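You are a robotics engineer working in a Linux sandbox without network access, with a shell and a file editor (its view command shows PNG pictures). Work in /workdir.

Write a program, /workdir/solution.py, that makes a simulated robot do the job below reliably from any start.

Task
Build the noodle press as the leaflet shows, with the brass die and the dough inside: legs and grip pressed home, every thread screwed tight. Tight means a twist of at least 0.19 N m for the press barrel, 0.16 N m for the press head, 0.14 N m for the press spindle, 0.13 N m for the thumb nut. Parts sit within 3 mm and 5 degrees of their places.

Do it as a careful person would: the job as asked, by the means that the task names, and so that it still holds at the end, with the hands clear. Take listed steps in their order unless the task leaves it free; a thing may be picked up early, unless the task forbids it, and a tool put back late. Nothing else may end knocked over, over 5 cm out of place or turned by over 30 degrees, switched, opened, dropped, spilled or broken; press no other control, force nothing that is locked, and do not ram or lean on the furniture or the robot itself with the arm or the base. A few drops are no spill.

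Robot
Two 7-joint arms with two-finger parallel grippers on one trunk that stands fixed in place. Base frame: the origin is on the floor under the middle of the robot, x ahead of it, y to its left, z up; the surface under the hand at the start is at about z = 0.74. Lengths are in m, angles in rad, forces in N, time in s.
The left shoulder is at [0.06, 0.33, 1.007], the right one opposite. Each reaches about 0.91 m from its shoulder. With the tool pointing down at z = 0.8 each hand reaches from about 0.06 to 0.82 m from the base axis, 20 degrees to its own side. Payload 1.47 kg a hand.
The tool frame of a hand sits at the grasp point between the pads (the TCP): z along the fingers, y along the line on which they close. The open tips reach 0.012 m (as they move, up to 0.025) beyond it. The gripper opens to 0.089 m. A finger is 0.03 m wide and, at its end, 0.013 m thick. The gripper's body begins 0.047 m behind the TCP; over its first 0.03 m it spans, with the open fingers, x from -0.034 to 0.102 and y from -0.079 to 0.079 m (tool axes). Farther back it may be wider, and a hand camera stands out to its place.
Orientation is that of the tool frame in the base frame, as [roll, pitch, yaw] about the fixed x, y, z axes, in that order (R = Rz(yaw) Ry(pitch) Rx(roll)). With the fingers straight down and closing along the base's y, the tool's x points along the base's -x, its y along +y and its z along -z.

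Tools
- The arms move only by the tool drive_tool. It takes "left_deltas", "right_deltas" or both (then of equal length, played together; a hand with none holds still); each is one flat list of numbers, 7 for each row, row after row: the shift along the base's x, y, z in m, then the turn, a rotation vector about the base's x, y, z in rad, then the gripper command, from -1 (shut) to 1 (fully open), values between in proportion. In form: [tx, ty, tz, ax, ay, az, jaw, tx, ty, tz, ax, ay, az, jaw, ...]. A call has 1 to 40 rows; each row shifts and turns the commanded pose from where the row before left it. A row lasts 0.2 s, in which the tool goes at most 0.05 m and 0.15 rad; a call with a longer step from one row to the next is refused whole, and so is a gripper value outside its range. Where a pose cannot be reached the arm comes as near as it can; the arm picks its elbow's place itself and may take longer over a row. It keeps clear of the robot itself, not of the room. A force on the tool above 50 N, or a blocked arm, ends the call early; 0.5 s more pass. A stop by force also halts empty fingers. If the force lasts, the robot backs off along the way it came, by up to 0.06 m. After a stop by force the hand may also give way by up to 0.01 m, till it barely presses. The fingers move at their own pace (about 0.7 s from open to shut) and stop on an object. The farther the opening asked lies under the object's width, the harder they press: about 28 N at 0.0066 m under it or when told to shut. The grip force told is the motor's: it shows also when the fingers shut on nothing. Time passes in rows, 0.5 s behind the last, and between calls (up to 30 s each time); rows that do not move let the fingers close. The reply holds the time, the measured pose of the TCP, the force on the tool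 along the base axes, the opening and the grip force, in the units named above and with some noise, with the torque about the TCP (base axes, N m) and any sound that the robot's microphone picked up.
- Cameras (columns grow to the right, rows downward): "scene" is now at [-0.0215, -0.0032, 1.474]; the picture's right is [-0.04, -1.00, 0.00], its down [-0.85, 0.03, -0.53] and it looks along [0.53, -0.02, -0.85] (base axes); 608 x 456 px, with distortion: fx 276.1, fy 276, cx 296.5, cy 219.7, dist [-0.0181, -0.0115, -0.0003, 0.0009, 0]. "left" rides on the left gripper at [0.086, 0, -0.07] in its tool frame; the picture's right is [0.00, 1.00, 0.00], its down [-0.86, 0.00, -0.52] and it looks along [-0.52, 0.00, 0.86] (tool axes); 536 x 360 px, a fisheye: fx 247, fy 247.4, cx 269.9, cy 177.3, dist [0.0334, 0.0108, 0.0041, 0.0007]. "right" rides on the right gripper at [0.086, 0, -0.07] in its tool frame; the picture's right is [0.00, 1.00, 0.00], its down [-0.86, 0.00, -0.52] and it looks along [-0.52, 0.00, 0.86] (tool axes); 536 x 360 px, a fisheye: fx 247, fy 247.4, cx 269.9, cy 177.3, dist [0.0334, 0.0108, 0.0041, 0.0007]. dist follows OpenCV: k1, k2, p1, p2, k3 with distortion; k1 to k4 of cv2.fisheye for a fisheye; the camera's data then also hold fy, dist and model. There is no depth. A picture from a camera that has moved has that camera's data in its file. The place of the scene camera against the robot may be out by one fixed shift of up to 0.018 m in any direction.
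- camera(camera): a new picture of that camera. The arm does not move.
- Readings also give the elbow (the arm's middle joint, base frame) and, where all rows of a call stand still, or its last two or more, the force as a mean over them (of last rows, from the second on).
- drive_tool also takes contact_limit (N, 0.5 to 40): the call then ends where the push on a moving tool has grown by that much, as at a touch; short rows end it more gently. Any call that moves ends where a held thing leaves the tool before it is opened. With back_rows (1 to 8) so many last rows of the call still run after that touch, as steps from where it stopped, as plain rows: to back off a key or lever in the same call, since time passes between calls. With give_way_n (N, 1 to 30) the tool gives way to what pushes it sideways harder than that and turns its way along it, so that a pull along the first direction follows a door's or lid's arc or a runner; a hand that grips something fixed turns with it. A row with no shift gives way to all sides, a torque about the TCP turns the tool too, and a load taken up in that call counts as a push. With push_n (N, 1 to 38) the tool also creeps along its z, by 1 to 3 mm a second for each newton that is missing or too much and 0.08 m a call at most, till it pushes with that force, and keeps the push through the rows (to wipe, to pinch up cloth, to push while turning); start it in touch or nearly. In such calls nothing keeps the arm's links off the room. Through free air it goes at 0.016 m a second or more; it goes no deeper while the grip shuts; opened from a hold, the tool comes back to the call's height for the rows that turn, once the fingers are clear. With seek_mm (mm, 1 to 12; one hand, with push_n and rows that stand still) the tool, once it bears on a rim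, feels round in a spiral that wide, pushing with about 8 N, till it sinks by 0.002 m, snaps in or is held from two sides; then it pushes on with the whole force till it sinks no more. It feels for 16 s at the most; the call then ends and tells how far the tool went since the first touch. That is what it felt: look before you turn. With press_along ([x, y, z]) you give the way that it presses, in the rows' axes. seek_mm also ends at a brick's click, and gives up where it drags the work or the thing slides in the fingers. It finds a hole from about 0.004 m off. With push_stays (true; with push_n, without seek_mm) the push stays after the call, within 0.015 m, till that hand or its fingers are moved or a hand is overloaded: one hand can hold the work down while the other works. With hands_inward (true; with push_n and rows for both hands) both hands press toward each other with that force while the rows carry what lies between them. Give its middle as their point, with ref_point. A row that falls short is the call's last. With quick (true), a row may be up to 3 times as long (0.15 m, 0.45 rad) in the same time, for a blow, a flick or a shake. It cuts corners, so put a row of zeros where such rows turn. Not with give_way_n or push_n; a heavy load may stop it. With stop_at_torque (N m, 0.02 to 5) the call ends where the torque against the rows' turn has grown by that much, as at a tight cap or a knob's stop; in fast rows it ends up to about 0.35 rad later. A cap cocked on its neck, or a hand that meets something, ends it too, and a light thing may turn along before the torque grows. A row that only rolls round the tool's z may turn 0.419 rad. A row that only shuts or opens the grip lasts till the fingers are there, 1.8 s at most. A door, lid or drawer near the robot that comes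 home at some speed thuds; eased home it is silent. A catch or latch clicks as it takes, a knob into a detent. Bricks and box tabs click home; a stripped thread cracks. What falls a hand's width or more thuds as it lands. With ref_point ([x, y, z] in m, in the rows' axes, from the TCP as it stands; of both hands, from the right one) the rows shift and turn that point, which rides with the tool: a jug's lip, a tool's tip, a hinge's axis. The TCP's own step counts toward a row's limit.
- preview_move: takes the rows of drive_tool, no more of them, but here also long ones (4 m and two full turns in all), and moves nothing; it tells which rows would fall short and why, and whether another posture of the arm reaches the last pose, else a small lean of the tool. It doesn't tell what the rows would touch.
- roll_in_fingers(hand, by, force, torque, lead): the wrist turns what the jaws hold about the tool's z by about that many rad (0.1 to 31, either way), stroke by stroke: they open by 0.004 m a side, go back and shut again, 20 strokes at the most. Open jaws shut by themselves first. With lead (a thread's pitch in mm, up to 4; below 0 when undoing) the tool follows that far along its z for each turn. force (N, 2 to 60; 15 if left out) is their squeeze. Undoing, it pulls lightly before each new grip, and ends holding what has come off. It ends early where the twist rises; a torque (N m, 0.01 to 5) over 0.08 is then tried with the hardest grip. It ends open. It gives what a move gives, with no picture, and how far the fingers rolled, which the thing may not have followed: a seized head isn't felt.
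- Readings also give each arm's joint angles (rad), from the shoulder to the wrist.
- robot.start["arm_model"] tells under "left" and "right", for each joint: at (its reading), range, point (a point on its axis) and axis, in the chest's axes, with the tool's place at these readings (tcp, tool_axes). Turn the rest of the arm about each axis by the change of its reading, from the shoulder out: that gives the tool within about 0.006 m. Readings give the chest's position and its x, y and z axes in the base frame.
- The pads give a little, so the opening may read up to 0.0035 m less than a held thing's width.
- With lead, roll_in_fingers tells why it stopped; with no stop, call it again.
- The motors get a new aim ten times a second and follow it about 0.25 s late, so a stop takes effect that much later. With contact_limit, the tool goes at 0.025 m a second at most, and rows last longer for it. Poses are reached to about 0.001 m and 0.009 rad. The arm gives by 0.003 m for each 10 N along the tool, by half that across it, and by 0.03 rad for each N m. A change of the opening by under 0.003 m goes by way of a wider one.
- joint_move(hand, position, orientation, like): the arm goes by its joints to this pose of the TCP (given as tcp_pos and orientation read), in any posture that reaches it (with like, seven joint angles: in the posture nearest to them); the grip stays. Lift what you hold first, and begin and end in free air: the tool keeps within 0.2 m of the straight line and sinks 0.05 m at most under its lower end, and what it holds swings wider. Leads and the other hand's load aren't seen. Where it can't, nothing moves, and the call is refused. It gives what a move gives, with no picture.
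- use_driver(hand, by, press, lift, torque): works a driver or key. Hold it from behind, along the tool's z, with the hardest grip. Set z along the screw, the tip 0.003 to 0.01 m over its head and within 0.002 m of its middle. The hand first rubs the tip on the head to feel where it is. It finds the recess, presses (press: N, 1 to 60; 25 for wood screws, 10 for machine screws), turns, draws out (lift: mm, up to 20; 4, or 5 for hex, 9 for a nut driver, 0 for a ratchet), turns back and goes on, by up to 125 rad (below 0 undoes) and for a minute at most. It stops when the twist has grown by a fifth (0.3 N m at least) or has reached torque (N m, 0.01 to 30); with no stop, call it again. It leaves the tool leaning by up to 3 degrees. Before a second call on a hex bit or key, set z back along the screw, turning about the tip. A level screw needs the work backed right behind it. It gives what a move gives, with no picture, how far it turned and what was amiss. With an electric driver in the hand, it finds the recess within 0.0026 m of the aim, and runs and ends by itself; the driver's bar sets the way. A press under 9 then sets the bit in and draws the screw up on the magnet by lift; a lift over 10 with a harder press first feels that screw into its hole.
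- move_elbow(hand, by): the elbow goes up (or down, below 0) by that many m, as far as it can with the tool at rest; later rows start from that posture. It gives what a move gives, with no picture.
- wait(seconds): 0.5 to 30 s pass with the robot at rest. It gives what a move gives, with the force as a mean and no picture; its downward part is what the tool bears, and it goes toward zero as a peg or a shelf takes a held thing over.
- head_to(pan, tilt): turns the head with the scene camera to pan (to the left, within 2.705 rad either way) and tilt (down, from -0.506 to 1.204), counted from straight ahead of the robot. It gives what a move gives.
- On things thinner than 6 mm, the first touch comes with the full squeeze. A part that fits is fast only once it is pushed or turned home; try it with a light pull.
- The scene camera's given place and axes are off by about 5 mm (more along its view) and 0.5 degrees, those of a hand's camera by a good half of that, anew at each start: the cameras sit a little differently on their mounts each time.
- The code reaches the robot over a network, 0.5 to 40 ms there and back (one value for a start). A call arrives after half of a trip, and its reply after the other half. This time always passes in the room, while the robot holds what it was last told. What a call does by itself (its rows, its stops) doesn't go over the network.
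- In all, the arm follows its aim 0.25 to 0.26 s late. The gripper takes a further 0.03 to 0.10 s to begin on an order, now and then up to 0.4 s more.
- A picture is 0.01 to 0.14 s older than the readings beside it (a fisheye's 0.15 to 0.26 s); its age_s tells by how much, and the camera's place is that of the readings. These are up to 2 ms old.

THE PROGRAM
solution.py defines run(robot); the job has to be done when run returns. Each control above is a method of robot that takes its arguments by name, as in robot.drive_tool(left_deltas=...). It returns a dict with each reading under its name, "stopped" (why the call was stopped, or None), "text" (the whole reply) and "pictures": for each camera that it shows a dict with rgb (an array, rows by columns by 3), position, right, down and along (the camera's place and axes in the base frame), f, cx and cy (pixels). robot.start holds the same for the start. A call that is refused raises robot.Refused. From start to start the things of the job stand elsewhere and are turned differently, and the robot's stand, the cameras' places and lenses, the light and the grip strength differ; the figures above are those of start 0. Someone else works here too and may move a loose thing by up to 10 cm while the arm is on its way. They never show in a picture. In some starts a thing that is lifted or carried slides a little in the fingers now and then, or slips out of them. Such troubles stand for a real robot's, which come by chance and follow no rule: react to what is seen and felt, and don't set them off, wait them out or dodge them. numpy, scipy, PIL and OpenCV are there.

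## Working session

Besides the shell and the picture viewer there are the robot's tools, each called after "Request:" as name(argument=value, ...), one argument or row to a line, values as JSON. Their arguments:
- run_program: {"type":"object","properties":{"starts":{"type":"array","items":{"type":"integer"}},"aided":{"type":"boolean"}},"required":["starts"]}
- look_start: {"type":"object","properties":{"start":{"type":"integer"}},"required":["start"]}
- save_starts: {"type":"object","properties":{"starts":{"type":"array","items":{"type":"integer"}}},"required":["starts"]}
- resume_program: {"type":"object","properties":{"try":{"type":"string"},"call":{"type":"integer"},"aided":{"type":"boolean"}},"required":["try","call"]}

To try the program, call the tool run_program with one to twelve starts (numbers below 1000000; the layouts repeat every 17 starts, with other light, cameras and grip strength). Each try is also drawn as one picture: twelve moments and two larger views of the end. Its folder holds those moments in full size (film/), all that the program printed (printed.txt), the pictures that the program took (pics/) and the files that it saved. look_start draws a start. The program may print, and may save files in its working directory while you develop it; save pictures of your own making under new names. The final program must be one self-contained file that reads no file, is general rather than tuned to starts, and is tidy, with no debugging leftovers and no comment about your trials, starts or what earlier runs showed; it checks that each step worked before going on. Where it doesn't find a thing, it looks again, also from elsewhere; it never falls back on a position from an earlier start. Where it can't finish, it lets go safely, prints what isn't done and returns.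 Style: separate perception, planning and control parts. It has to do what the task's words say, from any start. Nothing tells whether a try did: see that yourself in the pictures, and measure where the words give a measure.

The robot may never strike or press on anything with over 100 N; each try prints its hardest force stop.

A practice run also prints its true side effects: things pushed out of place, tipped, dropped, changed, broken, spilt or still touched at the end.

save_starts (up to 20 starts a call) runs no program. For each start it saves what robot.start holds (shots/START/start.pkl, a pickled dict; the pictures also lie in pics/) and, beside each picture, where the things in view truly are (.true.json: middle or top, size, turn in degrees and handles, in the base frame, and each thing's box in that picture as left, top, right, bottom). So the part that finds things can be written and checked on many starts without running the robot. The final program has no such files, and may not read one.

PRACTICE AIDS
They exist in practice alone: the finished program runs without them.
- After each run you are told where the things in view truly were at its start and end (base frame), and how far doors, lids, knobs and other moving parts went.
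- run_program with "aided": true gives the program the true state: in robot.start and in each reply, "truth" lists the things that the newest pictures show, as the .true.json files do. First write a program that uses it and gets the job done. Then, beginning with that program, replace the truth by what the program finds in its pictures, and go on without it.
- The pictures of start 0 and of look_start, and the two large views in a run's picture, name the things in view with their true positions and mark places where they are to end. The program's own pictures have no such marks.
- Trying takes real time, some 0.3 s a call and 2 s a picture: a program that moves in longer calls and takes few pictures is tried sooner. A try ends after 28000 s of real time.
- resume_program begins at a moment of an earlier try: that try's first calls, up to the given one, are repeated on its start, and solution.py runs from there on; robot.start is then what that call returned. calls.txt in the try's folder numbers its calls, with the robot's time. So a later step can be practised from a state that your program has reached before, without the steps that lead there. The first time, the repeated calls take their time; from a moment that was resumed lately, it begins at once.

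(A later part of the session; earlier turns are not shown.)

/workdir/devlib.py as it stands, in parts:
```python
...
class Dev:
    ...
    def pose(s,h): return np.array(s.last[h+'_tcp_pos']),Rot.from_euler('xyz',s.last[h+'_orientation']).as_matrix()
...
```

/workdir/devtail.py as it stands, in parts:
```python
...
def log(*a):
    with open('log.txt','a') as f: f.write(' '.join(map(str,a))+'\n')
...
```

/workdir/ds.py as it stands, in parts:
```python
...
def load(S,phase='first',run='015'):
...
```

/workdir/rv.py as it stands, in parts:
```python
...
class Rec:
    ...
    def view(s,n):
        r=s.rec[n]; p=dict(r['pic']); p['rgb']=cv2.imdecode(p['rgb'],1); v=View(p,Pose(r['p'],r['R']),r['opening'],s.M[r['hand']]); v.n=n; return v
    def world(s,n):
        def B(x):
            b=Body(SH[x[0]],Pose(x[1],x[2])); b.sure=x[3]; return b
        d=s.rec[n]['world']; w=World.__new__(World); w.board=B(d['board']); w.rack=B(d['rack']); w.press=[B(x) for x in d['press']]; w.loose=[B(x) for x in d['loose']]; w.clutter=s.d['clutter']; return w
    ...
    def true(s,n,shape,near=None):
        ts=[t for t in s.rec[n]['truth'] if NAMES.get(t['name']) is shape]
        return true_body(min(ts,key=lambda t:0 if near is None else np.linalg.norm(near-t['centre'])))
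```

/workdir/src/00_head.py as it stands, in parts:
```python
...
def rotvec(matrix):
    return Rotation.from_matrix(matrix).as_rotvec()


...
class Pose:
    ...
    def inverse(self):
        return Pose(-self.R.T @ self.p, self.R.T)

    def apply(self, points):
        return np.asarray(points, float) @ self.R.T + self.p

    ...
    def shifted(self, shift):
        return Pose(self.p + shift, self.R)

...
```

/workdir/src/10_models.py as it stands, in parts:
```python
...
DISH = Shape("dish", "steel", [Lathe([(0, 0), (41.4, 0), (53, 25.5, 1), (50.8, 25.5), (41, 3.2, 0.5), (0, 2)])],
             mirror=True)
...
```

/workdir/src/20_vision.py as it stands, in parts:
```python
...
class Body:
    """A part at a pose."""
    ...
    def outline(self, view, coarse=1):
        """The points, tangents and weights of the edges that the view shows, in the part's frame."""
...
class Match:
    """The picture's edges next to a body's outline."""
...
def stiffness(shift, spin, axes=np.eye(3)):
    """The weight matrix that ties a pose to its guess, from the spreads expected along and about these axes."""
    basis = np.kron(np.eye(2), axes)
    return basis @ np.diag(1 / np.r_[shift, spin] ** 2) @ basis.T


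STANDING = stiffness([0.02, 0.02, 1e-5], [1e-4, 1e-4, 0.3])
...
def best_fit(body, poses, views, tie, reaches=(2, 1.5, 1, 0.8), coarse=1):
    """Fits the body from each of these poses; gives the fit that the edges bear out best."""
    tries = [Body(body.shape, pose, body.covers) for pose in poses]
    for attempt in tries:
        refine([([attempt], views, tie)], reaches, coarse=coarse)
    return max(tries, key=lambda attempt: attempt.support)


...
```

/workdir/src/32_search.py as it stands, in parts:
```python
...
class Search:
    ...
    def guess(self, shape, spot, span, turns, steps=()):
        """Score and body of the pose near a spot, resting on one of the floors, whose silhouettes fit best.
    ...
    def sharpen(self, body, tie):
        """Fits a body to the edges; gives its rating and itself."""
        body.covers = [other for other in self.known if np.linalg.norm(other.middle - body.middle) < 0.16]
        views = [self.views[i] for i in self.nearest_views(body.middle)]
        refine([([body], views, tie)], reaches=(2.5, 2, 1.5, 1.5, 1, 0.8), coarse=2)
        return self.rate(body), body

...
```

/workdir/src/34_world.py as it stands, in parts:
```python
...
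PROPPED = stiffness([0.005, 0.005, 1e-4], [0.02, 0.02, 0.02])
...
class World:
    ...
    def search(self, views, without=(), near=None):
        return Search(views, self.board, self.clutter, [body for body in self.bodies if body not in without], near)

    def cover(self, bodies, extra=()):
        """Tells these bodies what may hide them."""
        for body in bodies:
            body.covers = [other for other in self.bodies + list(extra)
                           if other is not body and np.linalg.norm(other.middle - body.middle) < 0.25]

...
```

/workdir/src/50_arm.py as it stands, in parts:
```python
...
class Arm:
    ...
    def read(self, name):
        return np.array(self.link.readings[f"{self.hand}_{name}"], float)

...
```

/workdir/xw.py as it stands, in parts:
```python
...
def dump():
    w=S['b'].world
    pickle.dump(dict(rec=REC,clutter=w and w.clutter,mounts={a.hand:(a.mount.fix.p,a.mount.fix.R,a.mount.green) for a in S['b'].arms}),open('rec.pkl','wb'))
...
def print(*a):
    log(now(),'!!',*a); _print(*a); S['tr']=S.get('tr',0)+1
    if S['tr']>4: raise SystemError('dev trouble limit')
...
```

```bash
cd /workdir && ls runs | tail -40; cat rv.py; cat lg.py; for d in runs/025_*; do echo $d; grep -h -E "held|==" $d/log.txt | awk '/==/{name=$4} /held/{print name, $0}' | cut -c1-220 | grep SLID; done
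```

```text
014_start7
015_start102
015_start103
015_start104
015_start105
015_start107
015_start108
015_start111
015_start113
015_start115
015_start116
016_start12
017_start12
018_start8
019_start8
020_start0
020_start1
020_start12
020_start2
020_start3
020_start4
020_start6
020_start9
021_start16
022_start16
023_start0
023_start16
023_start2
023_start3
023_start4
023_start7
024_start3
025_start18
025_start19
025_start20
025_start21
025_start23
025_start26
025_start30
025_start31
"""replay of recorded views"""
from ds import *
import glob as _g
SH={s.name:s for s in LOOSE_PARTS+[RACK,BOARD]}
class Rec:
    def __init__(s,run,S):
        d=pickle.load(open(f'/workdir/runs/{run:03d}_start{S}/rec.pkl','rb')); s.d=d; s.rec=d['rec']; s.M={}
        for h,(p,R,g) in d['mounts'].items(): m=s.M[h]=Mount(); m.fix=Pose(p,R); m.green=g
    def view(s,n):
        r=s.rec[n]; p=dict(r['pic']); p['rgb']=cv2.imdecode(p['rgb'],1); v=View(p,Pose(r['p'],r['R']),r['opening'],s.M[r['hand']]); v.n=n; return v
    def world(s,n):
        def B(x):
            b=Body(SH[x[0]],Pose(x[1],x[2])); b.sure=x[3]; return b
        d=s.rec[n]['world']; w=World.__new__(World); w.board=B(d['board']); w.rack=B(d['rack']); w.press=[B(x) for x in d['press']]; w.loose=[B(x) for x in d['loose']]; w.clutter=s.d['clutter']; return w
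    def load(s,n):
        l=s.rec[n]['load']; return l and Body(SH[l[0]],Pose(l[1],l[2]))
    def true(s,n,shape,near=None):
        ts=[t for t in s.rec[n]['truth'] if NAMES.get(t['name']) is shape]
        return true_body(min(ts,key=lambda t:0 if near is None else np.linalg.norm(near-t['centre'])))
import sys,re,glob
# lg.py run start [from] [to] : compact log
run,S=int(sys.argv[1]),sys.argv[2]; a=float(sys.argv[3]) if len(sys.argv)>3 else 0; b=float(sys.argv[4]) if len(sys.argv)>4 else 1e9
t=0
for l in open(f'runs/{run:03d}_start{S}/log.txt'):
    m=re.match(r'\s*(\d+) ',l)
    if m: t=int(m.group(1))
    if not a<=t<=b: continue
    if len(sys.argv)<6 and re.search(r"'contact_limit': 4\} .* w [\d.]+ $| note v|press v\S+ True|fingers rolled: 12.566 \| strokes: 6$",l.rstrip('\n')): continue
    l=re.sub(r'\s+',' ',l).replace('tilt 0/0','').replace("{'give_way_n': 2, 'contact_limit': 5}",'ins').replace('stopped in row','row').replace(' hand)',')')
    l=re.sub(r"\{'by': ([-\d.]{1,5})[^}]*\}",r'by\1',l)
    print(l[:220])
runs/025_start18
dish     211 held v28 s0.78 [1.9 1.2 1.6] [-2.   0.1 -0.1] nom err[0.3 2.2 1.6] tilt 0/3 SLID err[ 0.3  0.3 -0.3] tilt 2/3
brass     260 held v34 s0.69 [-1.9  0.5  0.7] [-0.1 -1.3 -0. ] nom err[-0.3  1.4 -0.4] tilt 0/0 SLID err[ 0.2 -0.4 -1. ] tilt 1/0
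runs/025_start19
piston     418 held v42 s0.64 [-0.6  0.2  1.5] [-0.7  6.1  0. ] nom err[0.9 1.  0.2] tilt 0/1 SLID err[-0.8 -0.4 -1.4] tilt 6/1
thumb     808 held v59 s0.62 [-2.3  0.3  0.8] [-0.1  4.  -0.1] nom err[1.2 0.3 1.7] tilt 0/1 SLID err[ 0.5 -0.5 -0.6] tilt 4/1
runs/025_start20
grip    1034 held v64 s0.58 [ 1.9 -0.8 -1.8] [-0.4  1.7 -0.7] nom err[-0.3  0.1  0.1] tilt 0/2 SLID err[-1.8  0.5  2.6] tilt 2/2
runs/025_start21
dish     203 held v28 s0.80 [-1.   1.8  0.9] [-3.1 -0.   0. ] nom err[ 0.5 -1.1  1.7] tilt 0/3 SLID err[-0. -0.  0.] tilt 3/3
piston     440 held v48 s0.56 [-1.8 -0.4 -0.3] [-0.2  0.5  0.1] nom err[ 1.  -0.6 -0.1] tilt 0/1 SLID err[-0.3  0.7  0.7] tilt 0/1
thumb    1028 held v104 s0.77 [-2.8 -0.   1.5] [ 0.1 -2.   0. ] nom err[ 0.3  0.8 -0.4] tilt 0/0 SLID err[-1.5 -1.  -1.9] tilt 2/0
runs/025_start23
brass     279 held v40 s0.54 [0.8 0.1 0.3] [-0.5  4.8  0. ] nom err[-0.1  0.1  0.1] tilt 0/2 SLID err[-0.2  0.  -0.4] tilt 3/2
piston     437 held v48 s0.61 [-1.6  0.9  1.9] [-0.5  4.3 -0. ] nom err[0.5 0.5 0.1] tilt 0/0 SLID err[-2.1 -0.4 -1.8] tilt 4/0
thumb     932 held v82 s0.75 [-3.3  0.   1.4] [ 0.4 -2.7  0. ] nom err[ 0.2  0.4 -1. ] tilt 0/1 SLID err[-2.1 -1.3 -2.4] tilt 3/1
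runs/025_start26
piston     433 held v42 s0.60 [-0.2 -0.5  1.9] [ 0.1  3.  -0. ] nom err[ 0.5 -0.  -0.3] tilt 0/0 SLID err[-0.2  0.7 -2.2] tilt 3/0
spindle     569 held v47 s0.70 [-2.7 -0.6 -0.3] [ 0.3 -1.5 -0.2] nom err[ 1.5 -0.2 -0.1] tilt 0/0 dyaw -1.6 SLID err[0.2 0.6 0.2] tilt 2/0 dyaw -1.5
thumb     845 held v59 s0.81 [-2.2 -0.2  1.5] [-0.3 -1.2 -0. ] nom err[-0.   0.3 -0.5] tilt 0/0 SLID err[-1.9 -0.5 -2. ] tilt 1/0
thumb     873 held v61 s0.82 [-2.4 -0.1  1.4] [-0.1 -2.3 -0. ] nom err[1.1 0.1 0.1] tilt 0/0 SLID err[-0.8  0.9 -1.3] tilt 2/0
runs/025_start30
piston     432 held v45 s0.63 [-1.1  0.7  1.2] [-0.4  3.8 -0. ] nom err[ 1.   0.3 -0.2] tilt 0/0 SLID err[-0.6 -1.1 -1.4] tilt 4/0
runs/025_start31
piston     450 held v45 s0.65 [-0.4  0.3  0.7] [-0.2  4.4 -0. ] nom err[-0.  -0.2  0. ] tilt 0/0 SLID err[-0.8 -1.4 -0.7] tilt 4/0
```

```bash
cd /workdir && cat > hs.py <<'E'
import sys,re,glob
for d in sorted(glob.glob('runs/02[0-9]_*')):
    name=''
    try: L=open(d+'/log.txt').read().split('\n')
    except: continue
    for l in L:
        m=re.search(r'== (.*?) (left|right)',l)
        if m: name=m.group(1)
        if ' held ' in l:
            m=re.search(r'nom err\[([^\]]*)\] tilt (\d+)/(\d+)',l)
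            if not m: continue
            e=[float(x) for x in m.group(1).split()]
            if max(map(abs,e))>1.9 or abs(int(m.group(2))-int(m.group(3)))>2:
                print(d[5:],name,re.sub(r'\s+',' ',l)[:200])
E
python3 hs.py; python3 lg.py 25 18 770 900; python3 lg.py 25 21 975 1060; python3 lg.py 25 30 440 530
```

```text
023_start0 dish  181 held v29 s0.51 [ 0.9 2.8 -1.7] [-3.2 0.8 -0.5] nom err[2. 0.5 1.8] tilt 0/3 SLID err[-0.5 -0.2 2.2] tilt 3/3
023_start0 grip  1044 held v74 s0.71 [ 6.1 1.7 -1.7] [-0.6 -1. 0.4] nom err[-2.2 -2.5 -0.3] tilt 0/0 SLID err[ 2.3 2.2 -1.9] tilt 1/0
023_start16 dish  229 held v37 s0.47 [ 0.8 3. -1.3] [-2.1 2.1 -1. ] nom err[2.3 1.1 2. ] tilt 0/3 SLID err[-0.3 0.8 2. ] tilt 3/3
023_start16 thumb nut  846 held v83 s0.84 [-0.4 0.4 0.8] [ 0.1 -0.1 0. ] nom err[-2. -1.6 -0.2] tilt 0/0
023_start16 grip  1046 held v87 s0.78 [-0. -0.3 -0.1] [ 0.4 -0.3 -0. ] nom err[-2.2 -1.3 -0.5] tilt 0/1
023_start3 dish  184 held v29 s0.63 [ 0.9 2.4 -1. ] [-1.2 0.2 -0.1] nom err[ 1.8 -2.2 1.1] tilt 0/2 SLID err[-0.6 -2.4 1. ] tilt 1/2
023_start4 dish  188 held v29 s0.54 [ 0.8 3.1 -2. ] [-4. 0.4 -0.2] nom err[ 2.4 -0.5 1.4] tilt 0/3 SLID err[-0.1 -1.1 2.2] tilt 4/3
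023_start4 dish  211 held v30 s0.46 [ 0.8 3. -2.4] [-3.8 0.6 -0.3] nom err[2. 0.3 1.6] tilt 4/1 SLID err[-0.7 -0.2 2.6] tilt 0/1
023_start4 dish  235 held v31 s0.52 [-1.5 1.2 2. ] [-2.2 -0.1 0. ] nom err[2.6 0.1 1.8] tilt 4/1 SLID err[ 3.1 1.7 -0.4] tilt 1/1
023_start4 piston  470 held v55 s0.58 [-2.7 -0. 1.4] [ 0.9 0.8 -0.2] nom err[0.3 1.7 1.4] tilt 0/3 SLID err[ 0.6 -1.5 0.7] tilt 1/3
023_start7 dish  183 held v29 s0.63 [-0.5 1.2 1.1] [-1.4 -0.4 0.1] nom err[1.3 1. 1.4] tilt 0/3 SLID err[ 0.9 1.3 -0. ] tilt 2/3
025_start18 dish  211 held v28 s0.78 [1.9 1.2 1.6] [-2. 0.1 -0.1] nom err[0.3 2.2 1.6] tilt 0/3 SLID err[ 0.3 0.3 -0.3] tilt 2/3
025_start19 dish  206 held v28 s0.80 [0.1 0.8 0.6] [-2.8 -0.6 0.3] nom err[0.3 1. 1.4] tilt 0/3
025_start21 dish  203 held v28 s0.80 [-1. 1.8 0.9] [-3.1 -0. 0. ] nom err[ 0.5 -1.1 1.7] tilt 0/3 SLID err[-0. -0. 0.] tilt 3/3
025_start23 dish  215 held v31 s0.63 [0.3 1.1 1.9] [-1.9 -0.3 0.2] nom err[-0.1 1.8 0.8] tilt 0/3
025_start23 thumb nut  913 held v80 s0.60 [-0.7 -0.2 0.4] [-0.2 1. -0.1] nom err[-0.6 -0. -1.2] tilt 0/3
025_start23 thumb nut  960 held v83 s0.09 [-0.8 0. 10. ] [-0. 11.4 -0. ] nom err[ 4.4 -301.4 24.3] tilt 0/0
025_start26 dish  206 held v28 s0.80 [-1.5 0.4 1.5] [-2.1 -0. 0. ] nom err[ 0.4 -0.9 0.6] tilt 0/3
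025_start30 dish  207 held v28 s0.82 [0.4 1.3 1.2] [-2.6 -0.8 0.3] nom err[0.3 0.6 1.2] tilt 0/3
025_start30 grip  1201 held v89 s0.71 [-0.5 0.6 -1.8] [-0.1 0.4 -0. ] nom err[-0.3 -0.1 -2.1] tilt 0/1
025_start31 dish  215 held v28 s0.73 [0.6 0.5 1.5] [-1.3 -0.7 0.3] nom err[-2.1 -0.5 0.7] tilt 0/2
 774 confirm v55 crank True s0.64 err[ 0.9 -0.6 0.6]  dyaw 0.1 
 778 closed w8.1 grip [-0.3 0. 0.7] 
 794 held v56 s0.75 [-0.4 0.2 -0.5] [-0.3 -2.7 -0.6] nom err[-0.5 -0.2 0.2] tilt 0/1 dyaw 0.2 
 796 #266 drive r {'contact_limit': 2} p [0.3383, 0.1759, 0.7888] F [-0.3, -0.1, 0.5] w 0.0081 row 6 (right): touch 
 799 #268 == crank left final c0.2 lean0 depth0 aside0 [0.361 0.2 0.765] -> [0.43 0.02 0.988] real 1542 
 810 confirm v57 crank True s0.86 err[0.2 0.2 0.6]  dyaw 0.1 
 814 closed w22.1 grip [-0.6 0. -0.2] 
 818 #278 drive l {} p [0.3721, 0.22, 0.9593] F [-0.3, 0.6, 0.7] w 0.0003 row 8 (left): the held thing left the tool 
 818 !! Fitting the crank: the crank slipped out of the fingers. 
 831 FIND v58,59,60 ['crank'] -> 1 
 crank s0.75 [0.359 0.201 0.765] sure err[-0.7 0.3 0.6]  dyaw 0.0 
 831 #285 == crank left final c0.2 lean0 depth0 aside0 [0.359 0.201 0.765] -> [0.43 0.02 0.988] real 1586 
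 835 confirm v61 crank True s0.83 err[-0.6 0.2 0.6]  dyaw 0.0 
 840 closed w22.0 grip [ 0.9 0. -0.8] 
 847 held v62 s0.74 [ 0.8 0.2 -1. ] [-0.1 -0. 0.2] nom err[ 0.4 -0.2 -0.4]  dyaw -0.1 
 852 #296 drive l ins p [0.423, 0.0208, 1.0146] F [-0.5, -0.2, 0.5] w 0.022 row 16 (left): touch 
 854 fitted v63 crank s0.76 shown 166 dz-2.7 tilt8 err[-0.3 -0.4 -0. ] tilt 8/9 dyaw -0.8 
 854 #299 == thumb nut left final c0.3 lean0 depth-6 aside0 [ 0.272 -0.047 0.748] -> [0.43 0.02 1.006] real 1626 
 863 confirm v64 thumb nut True s0.78 err[-0.2 0.2 0.1]  
 866 closed w24.1 grip [-0.6 0. -0. ] 
 872 held v65 s0.77 [-1.1 0.3 1. ] [ 0.1 -0.4 0. ] nom err[-0.3 0.3 0.4]  
 876 #311 drive l ins p [0.4303, 0.0197, 1.0411] F [0.8, 0.6, 3.6] w 0.0241 
 977 #383 drive l ins p [0.4737, 0.022, 1.0165] F [0.3, 0.8, 0.9] w 0.022 row 16 (left): touch 
 979 fitted v98 crank s0.67 shown 163 dz-2.4 tilt8 err[-0.1 0. 0.3] tilt 8/9 dyaw 0.2 
 979 #386 == thumb nut right final c-1.0 lean0 depth0 aside0 [ 0.605 -0.439 0.748] -> [0.48 0.02 1.006] real 1897 
 990 confirm v99 thumb nut True s0.71 err[ 1. -0.4 0.1]  
 994 closed w25.1 grip [1.3 0. 1.7] 
 1001 #396 drive r {} p [0.5922, -0.1891, 1.0559] F [0.3, 2.6, 0.3] w 0.0002 heard: thud | row 23 (right): the held thing left the tool 
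1001 !! Fitting the thumb nut: the thumb nut slipped out of the fingers. 
 1012 FIND v100,101,102 ['thumb nut'] -> 1 
 thumb nut s0.61 [ 0.61 -0.263 0.758] sure err[ 0.7 -0.4 0. ]  
1012 #403 == thumb nut right final c-1.1 lean0 depth0 aside0 [ 0.61 -0.263 0.758] -> [0.48 0.02 1.006] real 1944 
 1018 confirm v103 thumb nut True s0.67 err[0.5 0.2 0. ]  
 1022 closed w25.7 grip [0. 0. 0.3] 
 1028 held v104 s0.77 [-2.8 -0. 1.5] [ 0.1 -2. 0. ] nom err[ 0.3 0.8 -0.4]  SLID err[-1.5 -1. -1.9] tilt 2/0 
 1031 #414 drive r ins p [0.4798, 0.0199, 1.0352] F [0.2, -0.6, 3.0] w 0.0241 
 448 #200 drive r {'contact_limit': 5} p [0.4804, -0.0304, 0.9402] F [-0.1, 0.6, 1.7] w 0.0 row 13 (right): touch 
 450 #202 == head right final c-1.2 lean0 depth0 aside0 [ 0.556 -0.202 0.768] -> [ 0.481 -0.031 0.915] real 965 
 457 confirm v46 head True s0.76 err[ 0.9 -0.7 0.6]  
 461 closed w30.2 grip [-0.8 0. 0.1] 
 463 #209 drive r {} p [0.558, -0.2031, 0.8222] F [-0.4, -0.3, 0.3] w 0.0 row 3 (right): the held thing left the tool 
 463 !! Fitting the head: the head slipped out of the fingers. 
 464 #210 drive r {} p [0.5577, -0.2033, 0.8221] F [-0.6, -0.5, 0.4] w 0.0 row 1 (right): the held thing left the tool 
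 464 !! Fitting the head: the right arm met something: row 1 (right): the held thing left the tool; the commanded pose is now the measured one. 
 525 FIND v47..58 ['head', 'grip'] -> 2 
 head s0.82 [ 0.557 -0.201 0.768] sure err[-0.6 0.5 0.6]  
 grip s0.68 [ 0.318 -0.251 0.752] err[-0.9 0.3 0.8] tilt 86/86 
 525 #240 == head right final c-1.2 lean0 depth0 aside0 [ 0.557 -0.201 0.768] -> [ 0.48 -0.03 0.915] real 1088 
```

```bash
cd /workdir && cat ds.py | head -60; cat > g1.py <<'E'
from rv import *
import sys
from multiprocessing import Pool
def job(S):
    R=Rec(25,S); out=[]
    for n,r in enumerate(R.rec):
        if r['load'] and 'bring_over' in r['where']:
            v=R.view(n); b=R.load(n); w=R.world(n); w.cover([b]); grip=v.tool.inverse()@b.pose
            tool=v.tool; play=0.06 if b.shape is DISH else 0.01
            tie=stiffness([0.001, 0.0005, 0.002], [play, 0.04, play], tool.R)
            seen=best_fit(b,[b.pose],[v],tie,(4,3,2,1.5,1,0.8))
            loc,tan,wt=b.outline(v)
            if len(loc)<5: continue
            m=Match(v,b,(loc,tan,wt),1)
            d=(m.slopes*(seen.pose.apply(loc)-b.pose.apply(loc))).sum(1)
            rms=math.sqrt((m.weights*d*d).sum()/m.weights.sum())
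            t=R.true(n,b.shape,b.middle)
            mid=(b.shape.low+b.shape.high)/2
            out.append((b.shape.name,S,n,'s%.2f'%seen.support,'rms%.1f'%rms,'meas',(tool.R.T@(seen.middle-b.middle)*1e3).round(1),'%.0f'%np.degrees((tool.R.T@rotvec(seen.pose.R@b.pose.R.T))[1]),'true',(tool.R.T@(t.middle-b.middle)*1e3).round(1),'%.0f'%math.degrees(t.pose.tilt)))
    return out
with Pool(2) as p: res=sum(p.map(job,[18,19,20,21,23,26,30,31]),[])
for r in sorted(res,key=lambda r:r[:3]): print(*r)
E
export OMP_NUM_THREADS=1 OPENBLAS_NUM_THREADS=1; time python3 g1.py
```

```text
from vt import *
NAMES={'press base':BASE,'noodle dish':DISH,'three-armed collar':COLLAR,'brass die':DIE,'rice dough':DOUGH,'piston':PISTON,'crank':CRANK,'press leg':LEG,'press barrel':BARREL,'press head':HEAD,'press spindle':SPINDLE,'thumb nut':NUT,'wooden grip':GRIP,'steel die':STEEL_DIE}
SEEDS=[102,103,104,105,107,108,111,113,115,116]
def load(S,phase='first',run='015'):
    rec=[r for r in pickle.load(open(f'/workdir/runs/{run}_start{S}/rec.pkl','rb')) if r['phase']==phase]
    M={h:Mount() for h in HANDS}; V=[]; T=[]
    for r in rec:
        r['pic']['rgb']=cv2.imdecode(r['pic']['rgb'],1)
        for t in r['truth']:
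            if not any(u['name']==t['name'] and np.linalg.norm(np.array(u['centre'])-t['centre'])<0.02 for u in T): T.append(t)
        if r['hand']!='scene': V.append(View(r['pic'],Pose(r['p'],r['R']),r['opening'],M[r['hand']]))
    return V,T,(rec[-1]['pic'] if rec else None)
def true_body(t):
    sh=NAMES[t['name']]; yaw=math.radians(t['yaw']); c=np.array(t['centre'])
    if sh in (BASE,COLLAR): yaw+=math.pi/2
    R=yaw_turn(yaw); mid=(sh.low+sh.high)/2
    b=Body(sh,Pose(c-R@mid,R)); b.t=t; return b
def true_fixed(T):
    out=[]
    for n,sh in (('green board',BOARD),('wooden block',RACK)):
        t=[t for t in T if t['name']==n][0]; out.append(Body(sh,Pose(np.array(t['centre'])-[0,0,sh.height/2],yaw_turn(math.radians(t['yaw']+90)))))
    return out
barrel 18 37 s0.69 rms0.9 meas [ 1.   0.3 -0.7] -0 true [ 0.5  0.1 -0. ] 0
barrel 19 37 s0.69 rms0.5 meas [ 0.1  0.1 -0.6] -1 true [ 0.3 -0.1 -0.4] 0
barrel 20 37 s0.76 rms0.8 meas [ 0.4  0.4 -0.5] -0 true [-0.7  0.   0.3] 0
barrel 21 40 s0.67 rms0.5 meas [ 0.5 -0.1 -0.6] -0 true [-0.7  0.2  0.5] 0
barrel 23 43 s0.56 rms0.7 meas [ 0.5  0.2 -0.3] -0 true [0.6 0.3 0. ] 0
barrel 26 37 s0.75 rms1.5 meas [ 1.1 -0.2  0.1] -0 true [ 0.6 -0.1 -0.4] 0
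barrel 30 40 s0.72 rms1.6 meas [ 0.   0.8 -0.9] -1 true [-0.9  0.2 -0.4] 0
barrel 31 40 s0.67 rms0.6 meas [ 0.   0.  -0.3] -1 true [ 0.4 -0.2  0.2] 0
brass die 18 34 s0.69 rms1.5 meas [-1.7  0.5  0.7] -1 true [-1.4  0.3 -0.4] 0
brass die 19 34 s0.73 rms0.9 meas [-0.7 -0.1  0.1] 0 true [-0.6  0.3 -0. ] 0
brass die 20 34 s0.75 rms0.6 meas [-0.2 -0.4 -0. ] -0 true [-0.2  0.4  0. ] 0
brass die 21 34 s0.66 rms0.9 meas [-0.6 -0.  -0.1] -0 true [ 0.   0.2 -0. ] 0
brass die 23 40 s0.54 rms1.4 meas [-0.1  0.   0.5] 3 true [0.1 0.1 0.1] 0
brass die 26 34 s0.62 rms1.1 meas [-0.3 -0.3  0.3] 2 true [0.1 0.1 0.6] 0
brass die 30 34 s0.81 rms0.5 meas [-0.1  0.3  0.3] -0 true [-0.5 -0.3  0.7] 0
brass die 31 34 s0.74 rms0.5 meas [-0.4  0.  -0. ] -1 true [-0.1  0.4  0. ] 0
collar 18 31 s0.80 rms0.6 meas [-0.   0.1 -0.6] 0 true [ 0.5 -0.   0.1] 0
collar 19 31 s0.77 rms0.8 meas [-0.  -0.4 -0.6] -0 true [ 0.3 -0.4  0.2] 0
collar 20 31 s0.80 rms0.6 meas [ 0.3  0.3 -0.5] -0 true [ 0.   0.2 -0.7] 0
collar 21 31 s0.71 rms0.8 meas [-0.4 -0.2 -0.1] 0 true [-0.1 -0.5  0.1] 0
collar 23 34 s0.68 rms0.5 meas [-0.2 -0.1 -0.1] -0 true [ 0.1 -0.4  0.6] 0
collar 26 31 s0.77 rms0.8 meas [-0.2 -0.2  0.2] -0 true [-0.6 -0.1 -0. ] 0
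collar 30 31 s0.73 rms0.5 meas [ 0.3 -0.3 -0.1] -0 true [ 0.2 -0.2 -0.3] 0
collar 31 31 s0.74 rms0.6 meas [ 0.   0.1 -0.4] -0 true [0.4 0.4 0. ] 0
crank 18 56 s0.75 rms0.8 meas [-0.   0.1 -0.4] -3 true [-0.4  0.4  0.2] 0
crank 18 62 s0.74 rms0.3 meas [ 0.8  0.1 -1.1] -0 true [-0.4 -0.2 -0.4] 0
crank 19 53 s0.83 rms0.8 meas [-0.4 -0.1 -0.8] -1 true [-1.  -0.5 -0.3] 0
crank 20 53 s0.71 rms1.5 meas [ 1.4 -0.4 -1.5] -1 true [0.3 0.4 0.5] 0
crank 20 55 s0.68 rms1.0 meas [ 0.8 -0.2 -1.8] 0 true [-0.8 -0.4 -0.4] 0
crank 21 97 s0.71 rms0.9 meas [ 0.7 -0.  -1.6] 1 true [-0.2 -0.3 -0. ] 0
crank 23 62 s0.78 rms1.3 meas [ 0.2 -0.6 -1.1] 1 true [-1.   0.1 -0.1] 0
crank 26 56 s0.60 rms1.2 meas [0.1 0.2 1.3] -0 true [ 0.6  0.6 -0.3] 0
crank 30 73 s0.78 rms1.7 meas [ 0.1  1.2 -0.8] -0 true [-1.2 -0.2  0.2] 0
crank 31 56 s0.84 rms1.4 meas [-0.4  0.3 -0.9] 0 true [-0.6 -0.2  0.8] 0
dish 18 28 s0.78 rms3.8 meas [1.9 0.8 1.8] 0 true [2.2 0.9 1.4] 0
dish 19 28 s0.80 rms2.5 meas [0.3 0.3 0.9] -1 true [0.8 1.1 1. ] 0
dish 20 28 s0.81 rms2.3 meas [-0.5  0.9  0.5] -0 true [-0.4  0.6  0.2] 0
dish 21 28 s0.80 rms3.7 meas [-1.   1.2  1.2] -0 true [-1.1  1.2  1.3] 0
dish 23 31 s0.63 rms3.4 meas [0.4 0.7 2.1] -0 true [1.7 0.9 0.5] 0
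dish 26 28 s0.80 rms2.7 meas [-1.5 -0.   1.7] -0 true [-0.7  0.9  0.3] 0
dish 30 28 s0.82 rms3.3 meas [0.5 0.8 1.4] -1 true [0.6 0.8 0.9] 0
dish 31 28 s0.73 rms2.7 meas [0.8 0.2 1.6] -1 true [2.2 0.2 0.7] 0
dough 18 40 s0.73 rms0.7 meas [ 0.   0.3 -0.1] -1 true [-1.5  0.2 -0.2] 0
dough 19 40 s0.78 rms0.4 meas [-0.5 -0.1 -0.1] -0 true [-1.1  0.4 -0.2] 0
dough 20 40 s0.74 rms2.1 meas [-0.4 -1.5 -0.2] -1 true [-2.2 -0.2  0.1] 0
dough 21 43 s0.67 rms0.5 meas [ 0.4  0.2 -0.4] -1 true [-1.2  0.1  0.4] 0
dough 23 46 s0.79 rms0.8 meas [ 0.2 -0.2 -0.2] -1 true [-0.8  0.6  0.3] 0
dough 26 40 s0.66 rms0.9 meas [ 0.2 -0.4  0.1] -1 true [-0.5  0.  -0.1] 0
dough 30 43 s0.77 rms0.8 meas [-0.6  0.4  0.3] -1 true [-1.6 -0.4 -0.1] 0
dough 31 43 s0.70 rms1.0 meas [0.2 0.4 0.1] -1 true [-0.4  0.5  0.3] 0
grip 18 68 s0.70 rms0.9 meas [-0.9  0.3  0.1] -1 true [-0.3 -0.3  0. ] 0
grip 19 64 s0.74 rms0.7 meas [-1.   0.   1.8] 1 true [ 0.4 -0.3  0.5] 0
grip 20 64 s0.58 rms1.8 meas [ 1.6 -1.1 -2.2] 2 true [0.  0.2 0.2] 0
grip 20 66 s0.79 rms1.4 meas [-0.2 -0.9  0.5] -0 true [ 0.1  0.6 -0.5] 0
grip 21 107 s0.73 rms0.8 meas [-1.  -0.1  0.2] -0 true [ 0.1 -0.4 -0.1] 0
grip 23 104 s0.67 rms0.4 meas [-0.9  0.2  1. ] 0 true [ 1.  -0.   0.1] 0
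grip 26 64 s0.76 rms0.8 meas [-0.4 -0.4  0.9] -0 true [ 0.   0.1 -0.3] 0
grip 30 82 s0.62 rms1.3 meas [ 0.4  0.6 -1.2] 1 true [ 0.3  0.1 -1.2] 0
grip 30 87 s0.60 rms2.4 meas [-0.4  1.  -1.7] -1 true [-1.3 -0.  -0.4] 0
grip 30 89 s0.71 rms2.8 meas [-0.6  0.6 -1.8] 0 true [ 0.3  0.1 -2.1] 0
grip 31 62 s0.67 rms0.4 meas [-0.8  0.2  0.7] 1 true [ 1.7  0.  -0.9] 0
head 18 47 s0.69 rms0.9 meas [-0.1  0.5  0.5] -1 true [-0.9 -0.3  0.2] 0
head 19 44 s0.76 rms0.8 meas [-0.1  0.4  1.1] 1 true [ 0.3 -0.2  0.6] 0
head 20 44 s0.70 rms1.2 meas [ 0.4 -0.9 -0.1] 1 true [ 0.1 -0.1  0.4] 0
head 21 52 s0.62 rms0.9 meas [-0.5  0.1  0. ] 1 true [-0.8  0.7  0.2] 0
head 23 50 s0.60 rms0.9 meas [0.3 0.2 0.6] 1 true [0.6 0.7 0.1] 0
head 26 44 s0.65 rms1.0 meas [-0.5 -0.6  0.3] 1 true [-0.4  0.5  0.4] 0
head 30 64 s0.68 rms1.4 meas [-0.1  0.8  1.2] 1 true [0.2 0.4 0.8] 0
head 31 47 s0.65 rms1.1 meas [-1.  -0.2  0.5] 1 true [-0.4  0.   0.4] 0
leg 18 19 s0.72 rms0.8 meas [ 1.5  0.4 -1.7] -2 true [ 0.2  0.4 -0.2] 0
leg 18 22 s0.76 rms0.6 meas [ 0.5  0.  -1. ] -1 true [-0.4 -0.4 -1. ] 0
leg 18 25 s0.73 rms0.7 meas [ 1.3  0.2 -1. ] -1 true [ 0.3  0.1 -0.3] 0
leg 19 19 s0.70 rms0.7 meas [-0.1 -0.2  0.6] 0 true [-0.1  0.5 -0.3] 0
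leg 19 22 s0.68 rms1.1 meas [ 0.6 -0.5 -1.4] -1 true [ 0.  -0.1 -0.7] 0
leg 19 25 s0.68 rms0.7 meas [ 0.4 -0.4 -0.4] -1 true [-0.1 -0.2 -0.4] 0
leg 20 19 s0.70 rms0.9 meas [ 1.5  0.7 -1.1] -1 true [-0.2  0.1 -0.2] 0
leg 20 22 s0.72 rms1.2 meas [ 1.4  0.7 -0.7] -1 true [0.9 0.1 0. ] 0
leg 20 25 s0.73 rms1.7 meas [ 0.5  0.7 -1.7] -1 true [-0.5 -0.1 -0.7] 0
leg 21 19 s0.66 rms0.5 meas [-0.2  0.2  0.1] 1 true [-0.3  0.4 -0.4] 0
leg 21 22 s0.71 rms0.7 meas [ 0.5  0.3 -0.9] -1 true [-0.4 -0.4 -0.3] 0
leg 21 25 s0.74 rms1.1 meas [-0.8  0.2  1.4] -0 true [ 0.4 -0.1  0.4] 0
leg 23 19 s0.75 rms0.8 meas [-0.1 -0.1 -0.5] -1 true [ 0.3 -0.1 -1. ] 0
leg 23 22 s0.73 rms0.6 meas [ 0.8 -0.1 -0.5] -1 true [ 0.4  0.4 -0. ] 0
leg 23 25 s0.73 rms0.9 meas [ 0.6 -0.3 -0.3] -1 true [-0.4 -0.  -0.1] 0
leg 26 19 s0.69 rms0.7 meas [ 0.4 -0.2 -0.5] -1 true [-0.6 -0.4 -0.4] 0
leg 26 22 s0.71 rms0.7 meas [-0.5 -0.3  0.2] -1 true [-1.1 -0.1 -0.7] 0
leg 26 25 s0.64 rms0.9 meas [-0.  -0.5  0.2] -0 true [-0.9 -0.1 -0.2] 0
leg 30 19 s0.73 rms0.9 meas [ 0.4 -0.   0.2] -1 true [ 0.3 -0.3 -0.3] 0
leg 30 22 s0.73 rms0.6 meas [-0.1 -0.3  0. ] -1 true [-0.7  0.3 -0.5] 0
leg 30 25 s0.73 rms0.6 meas [ 0.3 -0.2 -0.2] -1 true [-0.5  0.1 -0.4] 0
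leg 31 19 s0.73 rms0.9 meas [ 0.4  0.3 -0.7] -1 true [-0.1 -0.3 -0.8] 0
leg 31 22 s0.75 rms1.9 meas [-0.2  0.4 -1. ] -1 true [-0.9  0.5 -0.4] 0
leg 31 25 s0.75 rms1.1 meas [ 1.7  0.3 -0.9] -2 true [0.6 0.2 0. ] 0
piston 18 45 s0.60 rms0.6 meas [-0.3  0.4  0.4] 0 true [ 0.4 -0.6 -0.5] 0
piston 19 42 s0.64 rms2.5 meas [-2.1  0.   1.6] 6 true [-1.3  0.2  0.2] 0
piston 20 42 s0.55 rms1.4 meas [-0.7 -0.9  0.5] 2 true [-0.2 -0.1 -0.7] 0
piston 21 48 s0.46 rms1.1 meas [-0.7 -0.1 -0.3] -1 true [-1.2 -0.   0.2] 0
piston 21 50 s0.55 rms0.5 meas [ 0.4  0.2 -1.3] -2 true [-0.4 -0.2  0.5] 0
piston 23 48 s0.48 rms1.3 meas [-0.4  0.8 -0.7] -3 true [-0.6  0.5  0.1] 0
piston 26 42 s0.60 rms0.8 meas [-0.9 -0.5  1.9] 3 true [-0.5  0.2 -0.3] 0
piston 30 45 s0.63 rms2.3 meas [-2.   0.6  1.2] 4 true [-1.  -0.1 -0.2] 0
piston 31 45 s0.65 rms2.1 meas [-1.5  0.3  0.7] 4 true [ 0.1 -0.1  0. ] 0
spindle 18 50 s0.65 rms0.3 meas [-0.1 -0.2 -0.3] -1 true [ 0.6 -0.1  0.7] 0
spindle 19 47 s0.70 rms0.9 meas [-0.1 -0.1 -0.3] -1 true [ 0.5  0.2 -0.2] 0
spindle 20 47 s0.61 rms1.5 meas [0.3 0.7 1. ] 0 true [ 1.5  0.3 -0. ] 0
spindle 21 91 s0.66 rms0.8 meas [-0.6 -0.3 -0.3] -1 true [ 0.5 -0.5  0.6] 0
spindle 23 53 s0.66 rms0.4 meas [-0.4 -0.1 -0.4] -1 true [-0.6  0.2  0.1] 0
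spindle 26 47 s0.70 rms1.1 meas [-1.5 -0.4 -0.3] -2 true [-1.5  0.3 -0.1] 0
spindle 30 67 s0.71 rms0.8 meas [ 0.3  0.2 -0.6] -1 true [0.4 0.9 0.2] 0
spindle 31 50 s0.69 rms0.7 meas [ 0.2  0.4 -0.3] -1 true [0.9 0.1 0.4] 0
thumb nut 18 65 s0.77 rms0.4 meas [-1.   0.3  1. ] -0 true [0.4 0.  0.4] 0
thumb nut 19 59 s0.62 rms3.2 meas [-2.6  0.3  0.3] 4 true [-2.1 -0.4 -0.1] 0
thumb nut 19 61 s0.85 rms0.9 meas [-0.6 -0.2  1.1] -2 true [ 0.  -0.3 -0.4] 0
thumb nut 20 58 s0.80 rms1.3 meas [-0.5 -1.   1.1] -1 true [-0.1  0.3  0.2] 0
thumb nut 21 104 s0.77 rms1.3 meas [-2.5 -0.   1.5] -2 true [-0.8  0.3 -0.4] 0
thumb nut 23 80 s0.60 rms0.9 meas [-0.8 -0.2  0.4] 1 true [ 0.8  0.3 -1. ] 0
thumb nut 23 82 s0.75 rms1.9 meas [-2.9  0.1  1.4] -3 true [-0.4  0.3 -1. ] 0
thumb nut 23 83 s0.04 rms0.2 meas [-0.1  0.1 -0.1] -0 true [  73.6 -292.2   26.2] 0
thumb nut 23 101 s0.75 rms1.0 meas [-1.2  0.   0.4] -1 true [-0.5  0.2 -0.3] 0
thumb nut 26 59 s0.81 rms0.7 meas [-2.  -0.2  1.5] -1 true [-0.1  0.2 -0.5] 0
thumb nut 26 61 s0.82 rms0.8 meas [-2.  -0.1  1.4] -2 true [-1.   0.5  0.1] 0
thumb nut 30 76 s0.84 rms1.2 meas [-1.6  0.5  0.8] -1 true [-0.3  0.2 -0.1] 0
thumb nut 31 59 s0.64 rms0.6 meas [-0.2  0.  -0.1] 1 true [-0.2 -0.   0.4] 0
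real	0m21.926s
user	0m9.349s
sys	0m28.628s
```

```bash
cd /workdir && python3 lg.py 25 23 895 1000 all; python3 lg.py 25 19 795 880 all
```

```text
 901 confirm v79 thumb nut True s0.67 err[ 0.7 -1.2 0.8] tilt 46/44 
 904 #321 drive r {'contact_limit': 4} p [0.3111, -0.211, 0.7738] F [0.2, -0.1, 0.3] w 0.0389 
 905 closed w25.9 grip [-0.4 0. -0.1] 
 913 held v80 s0.60 [-0.7 -0.2 0.4] [-0.2 1. -0.1] nom err[-0.6 -0. -1.2] tilt 0/3 
 916 #327 drive r {'contact_limit': 2} p [0.5853, -0.0424, 0.7837] F [0.0, 0.4, -0.3] w 0.0259 row 6 (right): touch 
 918 #329 == thumb nut right final c-0.6 lean0 depth0 aside0 [ 0.591 -0.04 0.758] -> [0.507 0.105 1.006] real 1873 
 923 confirm v81 thumb nut True s0.56 err[ 0.2 -0.2 0. ]  
 926 #335 drive r {'contact_limit': 4} p [0.5907, -0.0381, 0.7802] F [0.3, -0.5, -0.8] w 0.0381 
 927 closed w24.7 grip [-0.3 0. 0.1] 
 932 held v82 s0.75 [-3.3 0. 1.4] [ 0.4 -2.7 0. ] nom err[ 0.2 0.4 -1. ] tilt 0/1 SLID err[-2.1 -1.3 -2.4] tilt 3/1 
 932 press v82 True s0.65 err[-0.4 -0.2 -0.1]  dyaw -0.1 
 936 #341 drive r ins p [0.5068, 0.1052, 1.0349] F [-1.5, -0.7, -4.4] w 0.024 row 7 (right): touch 
 955 #342 roll_ r by12.56 p [0.5085, 0.1077, 1.0396] F [-0.3, 0.6, -0.1] w 0.0 heard: thud | fingers rolled: 2.618 | strokes: 2 | stopped: the grip shut on nothing 
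 955 !! Fitting the thumb nut: the turning was stopped: the grip shut on nothing. 
 960 held v83 s0.09 [-0.8 0. 10. ] [-0. 11.4 -0. ] nom err[ 4.4 -301.4 24.3]  
 964 #346 drive r {'contact_limit': 2} p [0.5905, -0.0388, 0.777] F [0.5, 0.1, 0.4] w 0.0 
 966 #348 == thumb nut right final c-0.6 lean0 depth0 aside0 [ 0.589 -0.04 0.758] -> [0.507 0.105 1.006] real 1946 
 971 confirm v84 thumb nut False s0.56 err[ 2.7 -301.5 0. ]  
 988 FIND v85,86,87 ['thumb nut'] -> 0 
 795 closed w24.0 grip [0.1 0. 0.7] 
 808 held v59 s0.62 [-2.3 0.3 0.8] [-0.1 4. -0.1] nom err[1.2 0.3 1.7] tilt 0/1 SLID err[ 0.5 -0.5 -0.6] tilt 4/1 
 812 #278 drive r {'contact_limit': 2} p [0.542, -0.0063, 0.7766] F [-1.0, -0.3, 0.1] w 0.024 row 7 (right): touch 
 814 #280 == thumb nut right final c-1.1 lean0 depth0 aside0 [0.558 0.003 0.758] -> [0.426 0.101 1.006] real 1687 
 823 confirm v60 thumb nut True s0.72 err[0.2 0.4 0. ]  
 826 #286 drive r {'contact_limit': 4} p [0.555, 0.0022, 0.7784] F [-1.1, 0.1, 0.3] w 0.0391 
 827 closed w24.3 grip [ 1.1 0. -1.8] 
 832 held v61 s0.85 [-0.8 -0.2 1.1] [ 0.1 -1.9 0. ] nom err[ 0.2 -0.3 -0.4] tilt 0/1 
 832 press v61 True s0.75 err[-0.3 -0. -0.1]  dyaw -0.9 
 835 #292 drive r ins p [0.4251, 0.099, 1.0336] F [-1.0, 0.1, -0.2] w 0.0243 row 7 (right): touch 
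```

```bash
cd /workdir && python3 lg.py 25 21 540 700 | head -50; cat > g2.py <<'E'
from rv import *
import sys
from multiprocessing import Pool
def job(S):
    R=Rec(25,S); out=[]
    for n,r in enumerate(R.rec):
        if r['where'][-1]=='approach' or r['where'][-2]=='approach':
            v=R.view(n); w=R.world(n)
            body=min(w.loose,key=lambda b:np.linalg.norm(np.cross(b.middle-v.tool.p,v.tool.axis)))
            def test(body):
                search, standing = w.search([v], [body]), body.pose.tilt < 0.02
                starts = [Body(body.shape, body.pose), standing and search.guess(body.shape, body.middle, 0.01, [body.pose.R])[1]]
                rating, seen = max((search.sharpen(start, STANDING if standing else PROPPED) for start in starts if start), key=lambda pair: pair[0] + pair[1].support)
                return rating,seen
            rating,seen=test(body)
            t=R.true(n,body.shape,body.middle)
            s='rating %.2f s%.2f shown%.0f'%(rating,seen.support,seen.shown)
            # the same with the part thought to be elsewhere
            neg=[]; p0=body.pose; rng=np.random.default_rng(n)
            for k in range(3):
                a=rng.uniform(0,6.28); body.pose=p0.shifted((0.025+0.5*(body.shape.high-body.shape.low)[:2].min())*np.array([math.cos(a),math.sin(a),0]))
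                r2,s2=test(body)
                if np.linalg.norm(s2.middle-body.middle)<0.012: neg.append('%.2f/%.2f'%(r2,s2.support))
            body.pose=p0
            out.append((body.shape.name,S,n,s,'err',((seen.middle-t.middle)*1e3).round(1),'neg',*neg))
    return out
with Pool(2) as p: res=sum(p.map(job,[18,19,20,21,23,26,30,31]),[])
pickle.dump(res,open('g2.pkl','wb'))
for r in sorted(res,key=lambda r:r[:3]):
    if float(r[3].split()[1])<0.6 or any(float(x.split('/')[1])>0.33 for x in r[7:]): print(*r)
E
export OMP_NUM_THREADS=1 OPENBLAS_NUM_THREADS=1; time python3 g2.py
```

```text
 565 #237 roll_ r by12.56 p [0.4801, 0.0193, 0.9546] F [0.0, -0.3, 1.0] w 0.0471 fingers rolled: 12.095 | strokes: 7 | stopped: the twist at the wrist rose to the torque asked for 
 578 #239 roll_ r by0.6 p [0.4796, 0.02, 0.9534] F [0.5, -0.5, -0.3] w 0.0474 fingers rolled: 0.017 | strokes: 2 | stopped: the twist at the wrist rose to the torque asked for 
 580 fitted v53 head s0.79 shown 217 dz-0.4 tilt1 err[ 0.2 -0. -0.2] tilt 1/0 
 580 #242 == spindle left final c-0.5 lean0 depth0 aside0 [0.313 0.276 0.786] -> [0.48 0.02 0.929] real 1221 
 589 confirm v54 spindle False s0.67 err[-0.3 -0.2 0.5]  dyaw -0.2 
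 600 FIND v55,56,57 ['spindle'] -> 1 
 spindle s0.62 [0.313 0.276 0.787] sure err[-0.3 -0.3 0.5]  dyaw 0.3 
 600 #254 == spindle left final c-0.5 lean0 depth0 aside0 [0.313 0.276 0.787] -> [0.48 0.02 0.929] real 1253 
 607 confirm v58 spindle False s0.62 err[-0.3 -0.3 0.5]  dyaw 0.3 
 618 FIND v59,60,61 ['spindle'] -> 1 
 spindle s0.62 [0.313 0.276 0.787] sure err[-0.1 -0.3 0.5]  dyaw -1.5 
 618 #265 == spindle left final c-0.6 lean0 depth0 aside0 [0.313 0.276 0.787] -> [0.48 0.02 0.929] real 1282 
 625 confirm v62 spindle False s0.62 err[-0.1 -0.3 0.5]  dyaw -1.5 
 637 FIND v63,64,65 ['spindle'] -> 1 
 spindle s0.60 [0.313 0.276 0.786] sure err[-0.4 -0.3 0.5]  dyaw 3.7 
 637 #276 == spindle left final c-0.5 lean0 depth0 aside0 [0.313 0.276 0.786] -> [0.48 0.02 0.929] real 1313 
 645 confirm v66 spindle False s0.60 err[-0.4 -0.3 0.5]  dyaw 3.7 
 656 FIND v67,68,69 ['spindle'] -> 1 
 spindle s0.64 [0.313 0.276 0.787] sure err[ 0. -0.3 0.5]  dyaw -1.4 
 656 #287 == spindle left final c-0.6 lean0 depth0 aside0 [0.313 0.276 0.787] -> [0.48 0.02 0.929] real 1339 
 663 confirm v70 spindle False s0.64 err[ 0. -0.3 0.5]  dyaw -1.4 
 673 FIND v71,72,73 ['spindle'] -> 1 
 spindle s0.66 [0.313 0.276 0.787] sure err[-0.1 -0.1 0.5]  dyaw -0.6 
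 673 #298 == spindle left final c-0.6 lean0 depth0 aside0 [0.313 0.276 0.787] -> [0.48 0.02 0.929] real 1368 
 680 confirm v74 spindle False s0.66 err[-0.1 -0.1 0.5]  dyaw -0.6 
 691 FIND v75,76,77 ['spindle'] -> 1 
 spindle s0.60 [0.312 0.276 0.787] sure err[-0.5 -0.4 0.5]  dyaw 3.9 
 691 #309 == spindle left final c-0.5 lean0 depth0 aside0 [0.312 0.276 0.787] -> [0.48 0.02 0.929] real 1396 
 699 confirm v78 spindle False s0.60 err[-0.5 -0.4 0.5]  dyaw 3.9 
dish 20 27 rating 0.53 s0.55 shown73 err [ 0.3  0.3 -0.2] neg 0.00/0.00 0.04/0.17
dish 21 27 rating 0.48 s0.75 shown72 err [-0.8  0.4 -0.3] neg 0.00/0.00
grip 18 67 rating 0.58 s0.62 shown24 err [ 0.6 -0.3 -0.5] neg 0.08/0.16 0.02/0.05 0.07/0.13
grip 20 63 rating 0.54 s0.63 shown20 err [ 1.1 -0.1  0.6] neg 0.00/0.16 0.07/0.14 0.12/0.30
head 30 59 rating 0.09 s0.15 shown99 err [37.  51.5  0.6] neg 0.28/0.19 0.02/0.08 0.02/0.09
spindle 21 54 rating 0.43 s0.62 shown61 err [-0.3 -0.2  0.5] neg 0.18/0.19 0.17/0.12
spindle 21 58 rating 0.44 s0.61 shown61 err [-0.2  0.   0.5] neg 0.17/0.13
spindle 21 62 rating 0.41 s0.58 shown61 err [-0.2 -0.   0.5] neg 0.18/0.16 0.16/0.10
spindle 21 66 rating 0.43 s0.62 shown61 err [-0.5  0.1  0.5] neg 0.03/0.10 0.29/0.24
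spindle 21 70 rating 0.40 s0.57 shown61 err [-0.2  0.   0.5] neg 0.22/0.19
spindle 21 74 rating 0.42 s0.60 shown61 err [-0.2 -0.1  0.5] neg 0.20/0.15 0.18/0.14
spindle 21 78 rating 0.44 s0.62 shown62 err [-0.1 -0.1  0.5] neg 0.20/0.16 0.19/0.14
spindle 21 82 rating 0.42 s0.60 shown61 err [-0.4 -0.1  0.5] neg 0.06/0.13
spindle 21 86 rating 0.40 s0.57 shown61 err [-0.1 -0.   0.5] neg
spindle 21 90 rating 0.46 s0.65 shown61 err [-0.1 -0.   0.5] neg 0.22/0.18 0.24/0.21 0.17/0.13
thumb nut 23 81 rating 0.53 s0.56 shown44 err [ 0.2 -0.2  0. ] neg 0.00/0.00 0.01/0.08
thumb nut 23 84 rating 0.13 s0.09 shown44 err [   3.1 -301.2    0. ] neg 0.00/0.00 0.03/0.06 0.00/0.00
thumb nut 26 60 rating 0.56 s0.68 shown41 err [ 0.5 -0.6  0. ] neg 0.00/0.00 0.08/0.04 0.06/0.05
real	0m38.446s
user	0m51.552s
sys	0m16.076s
```

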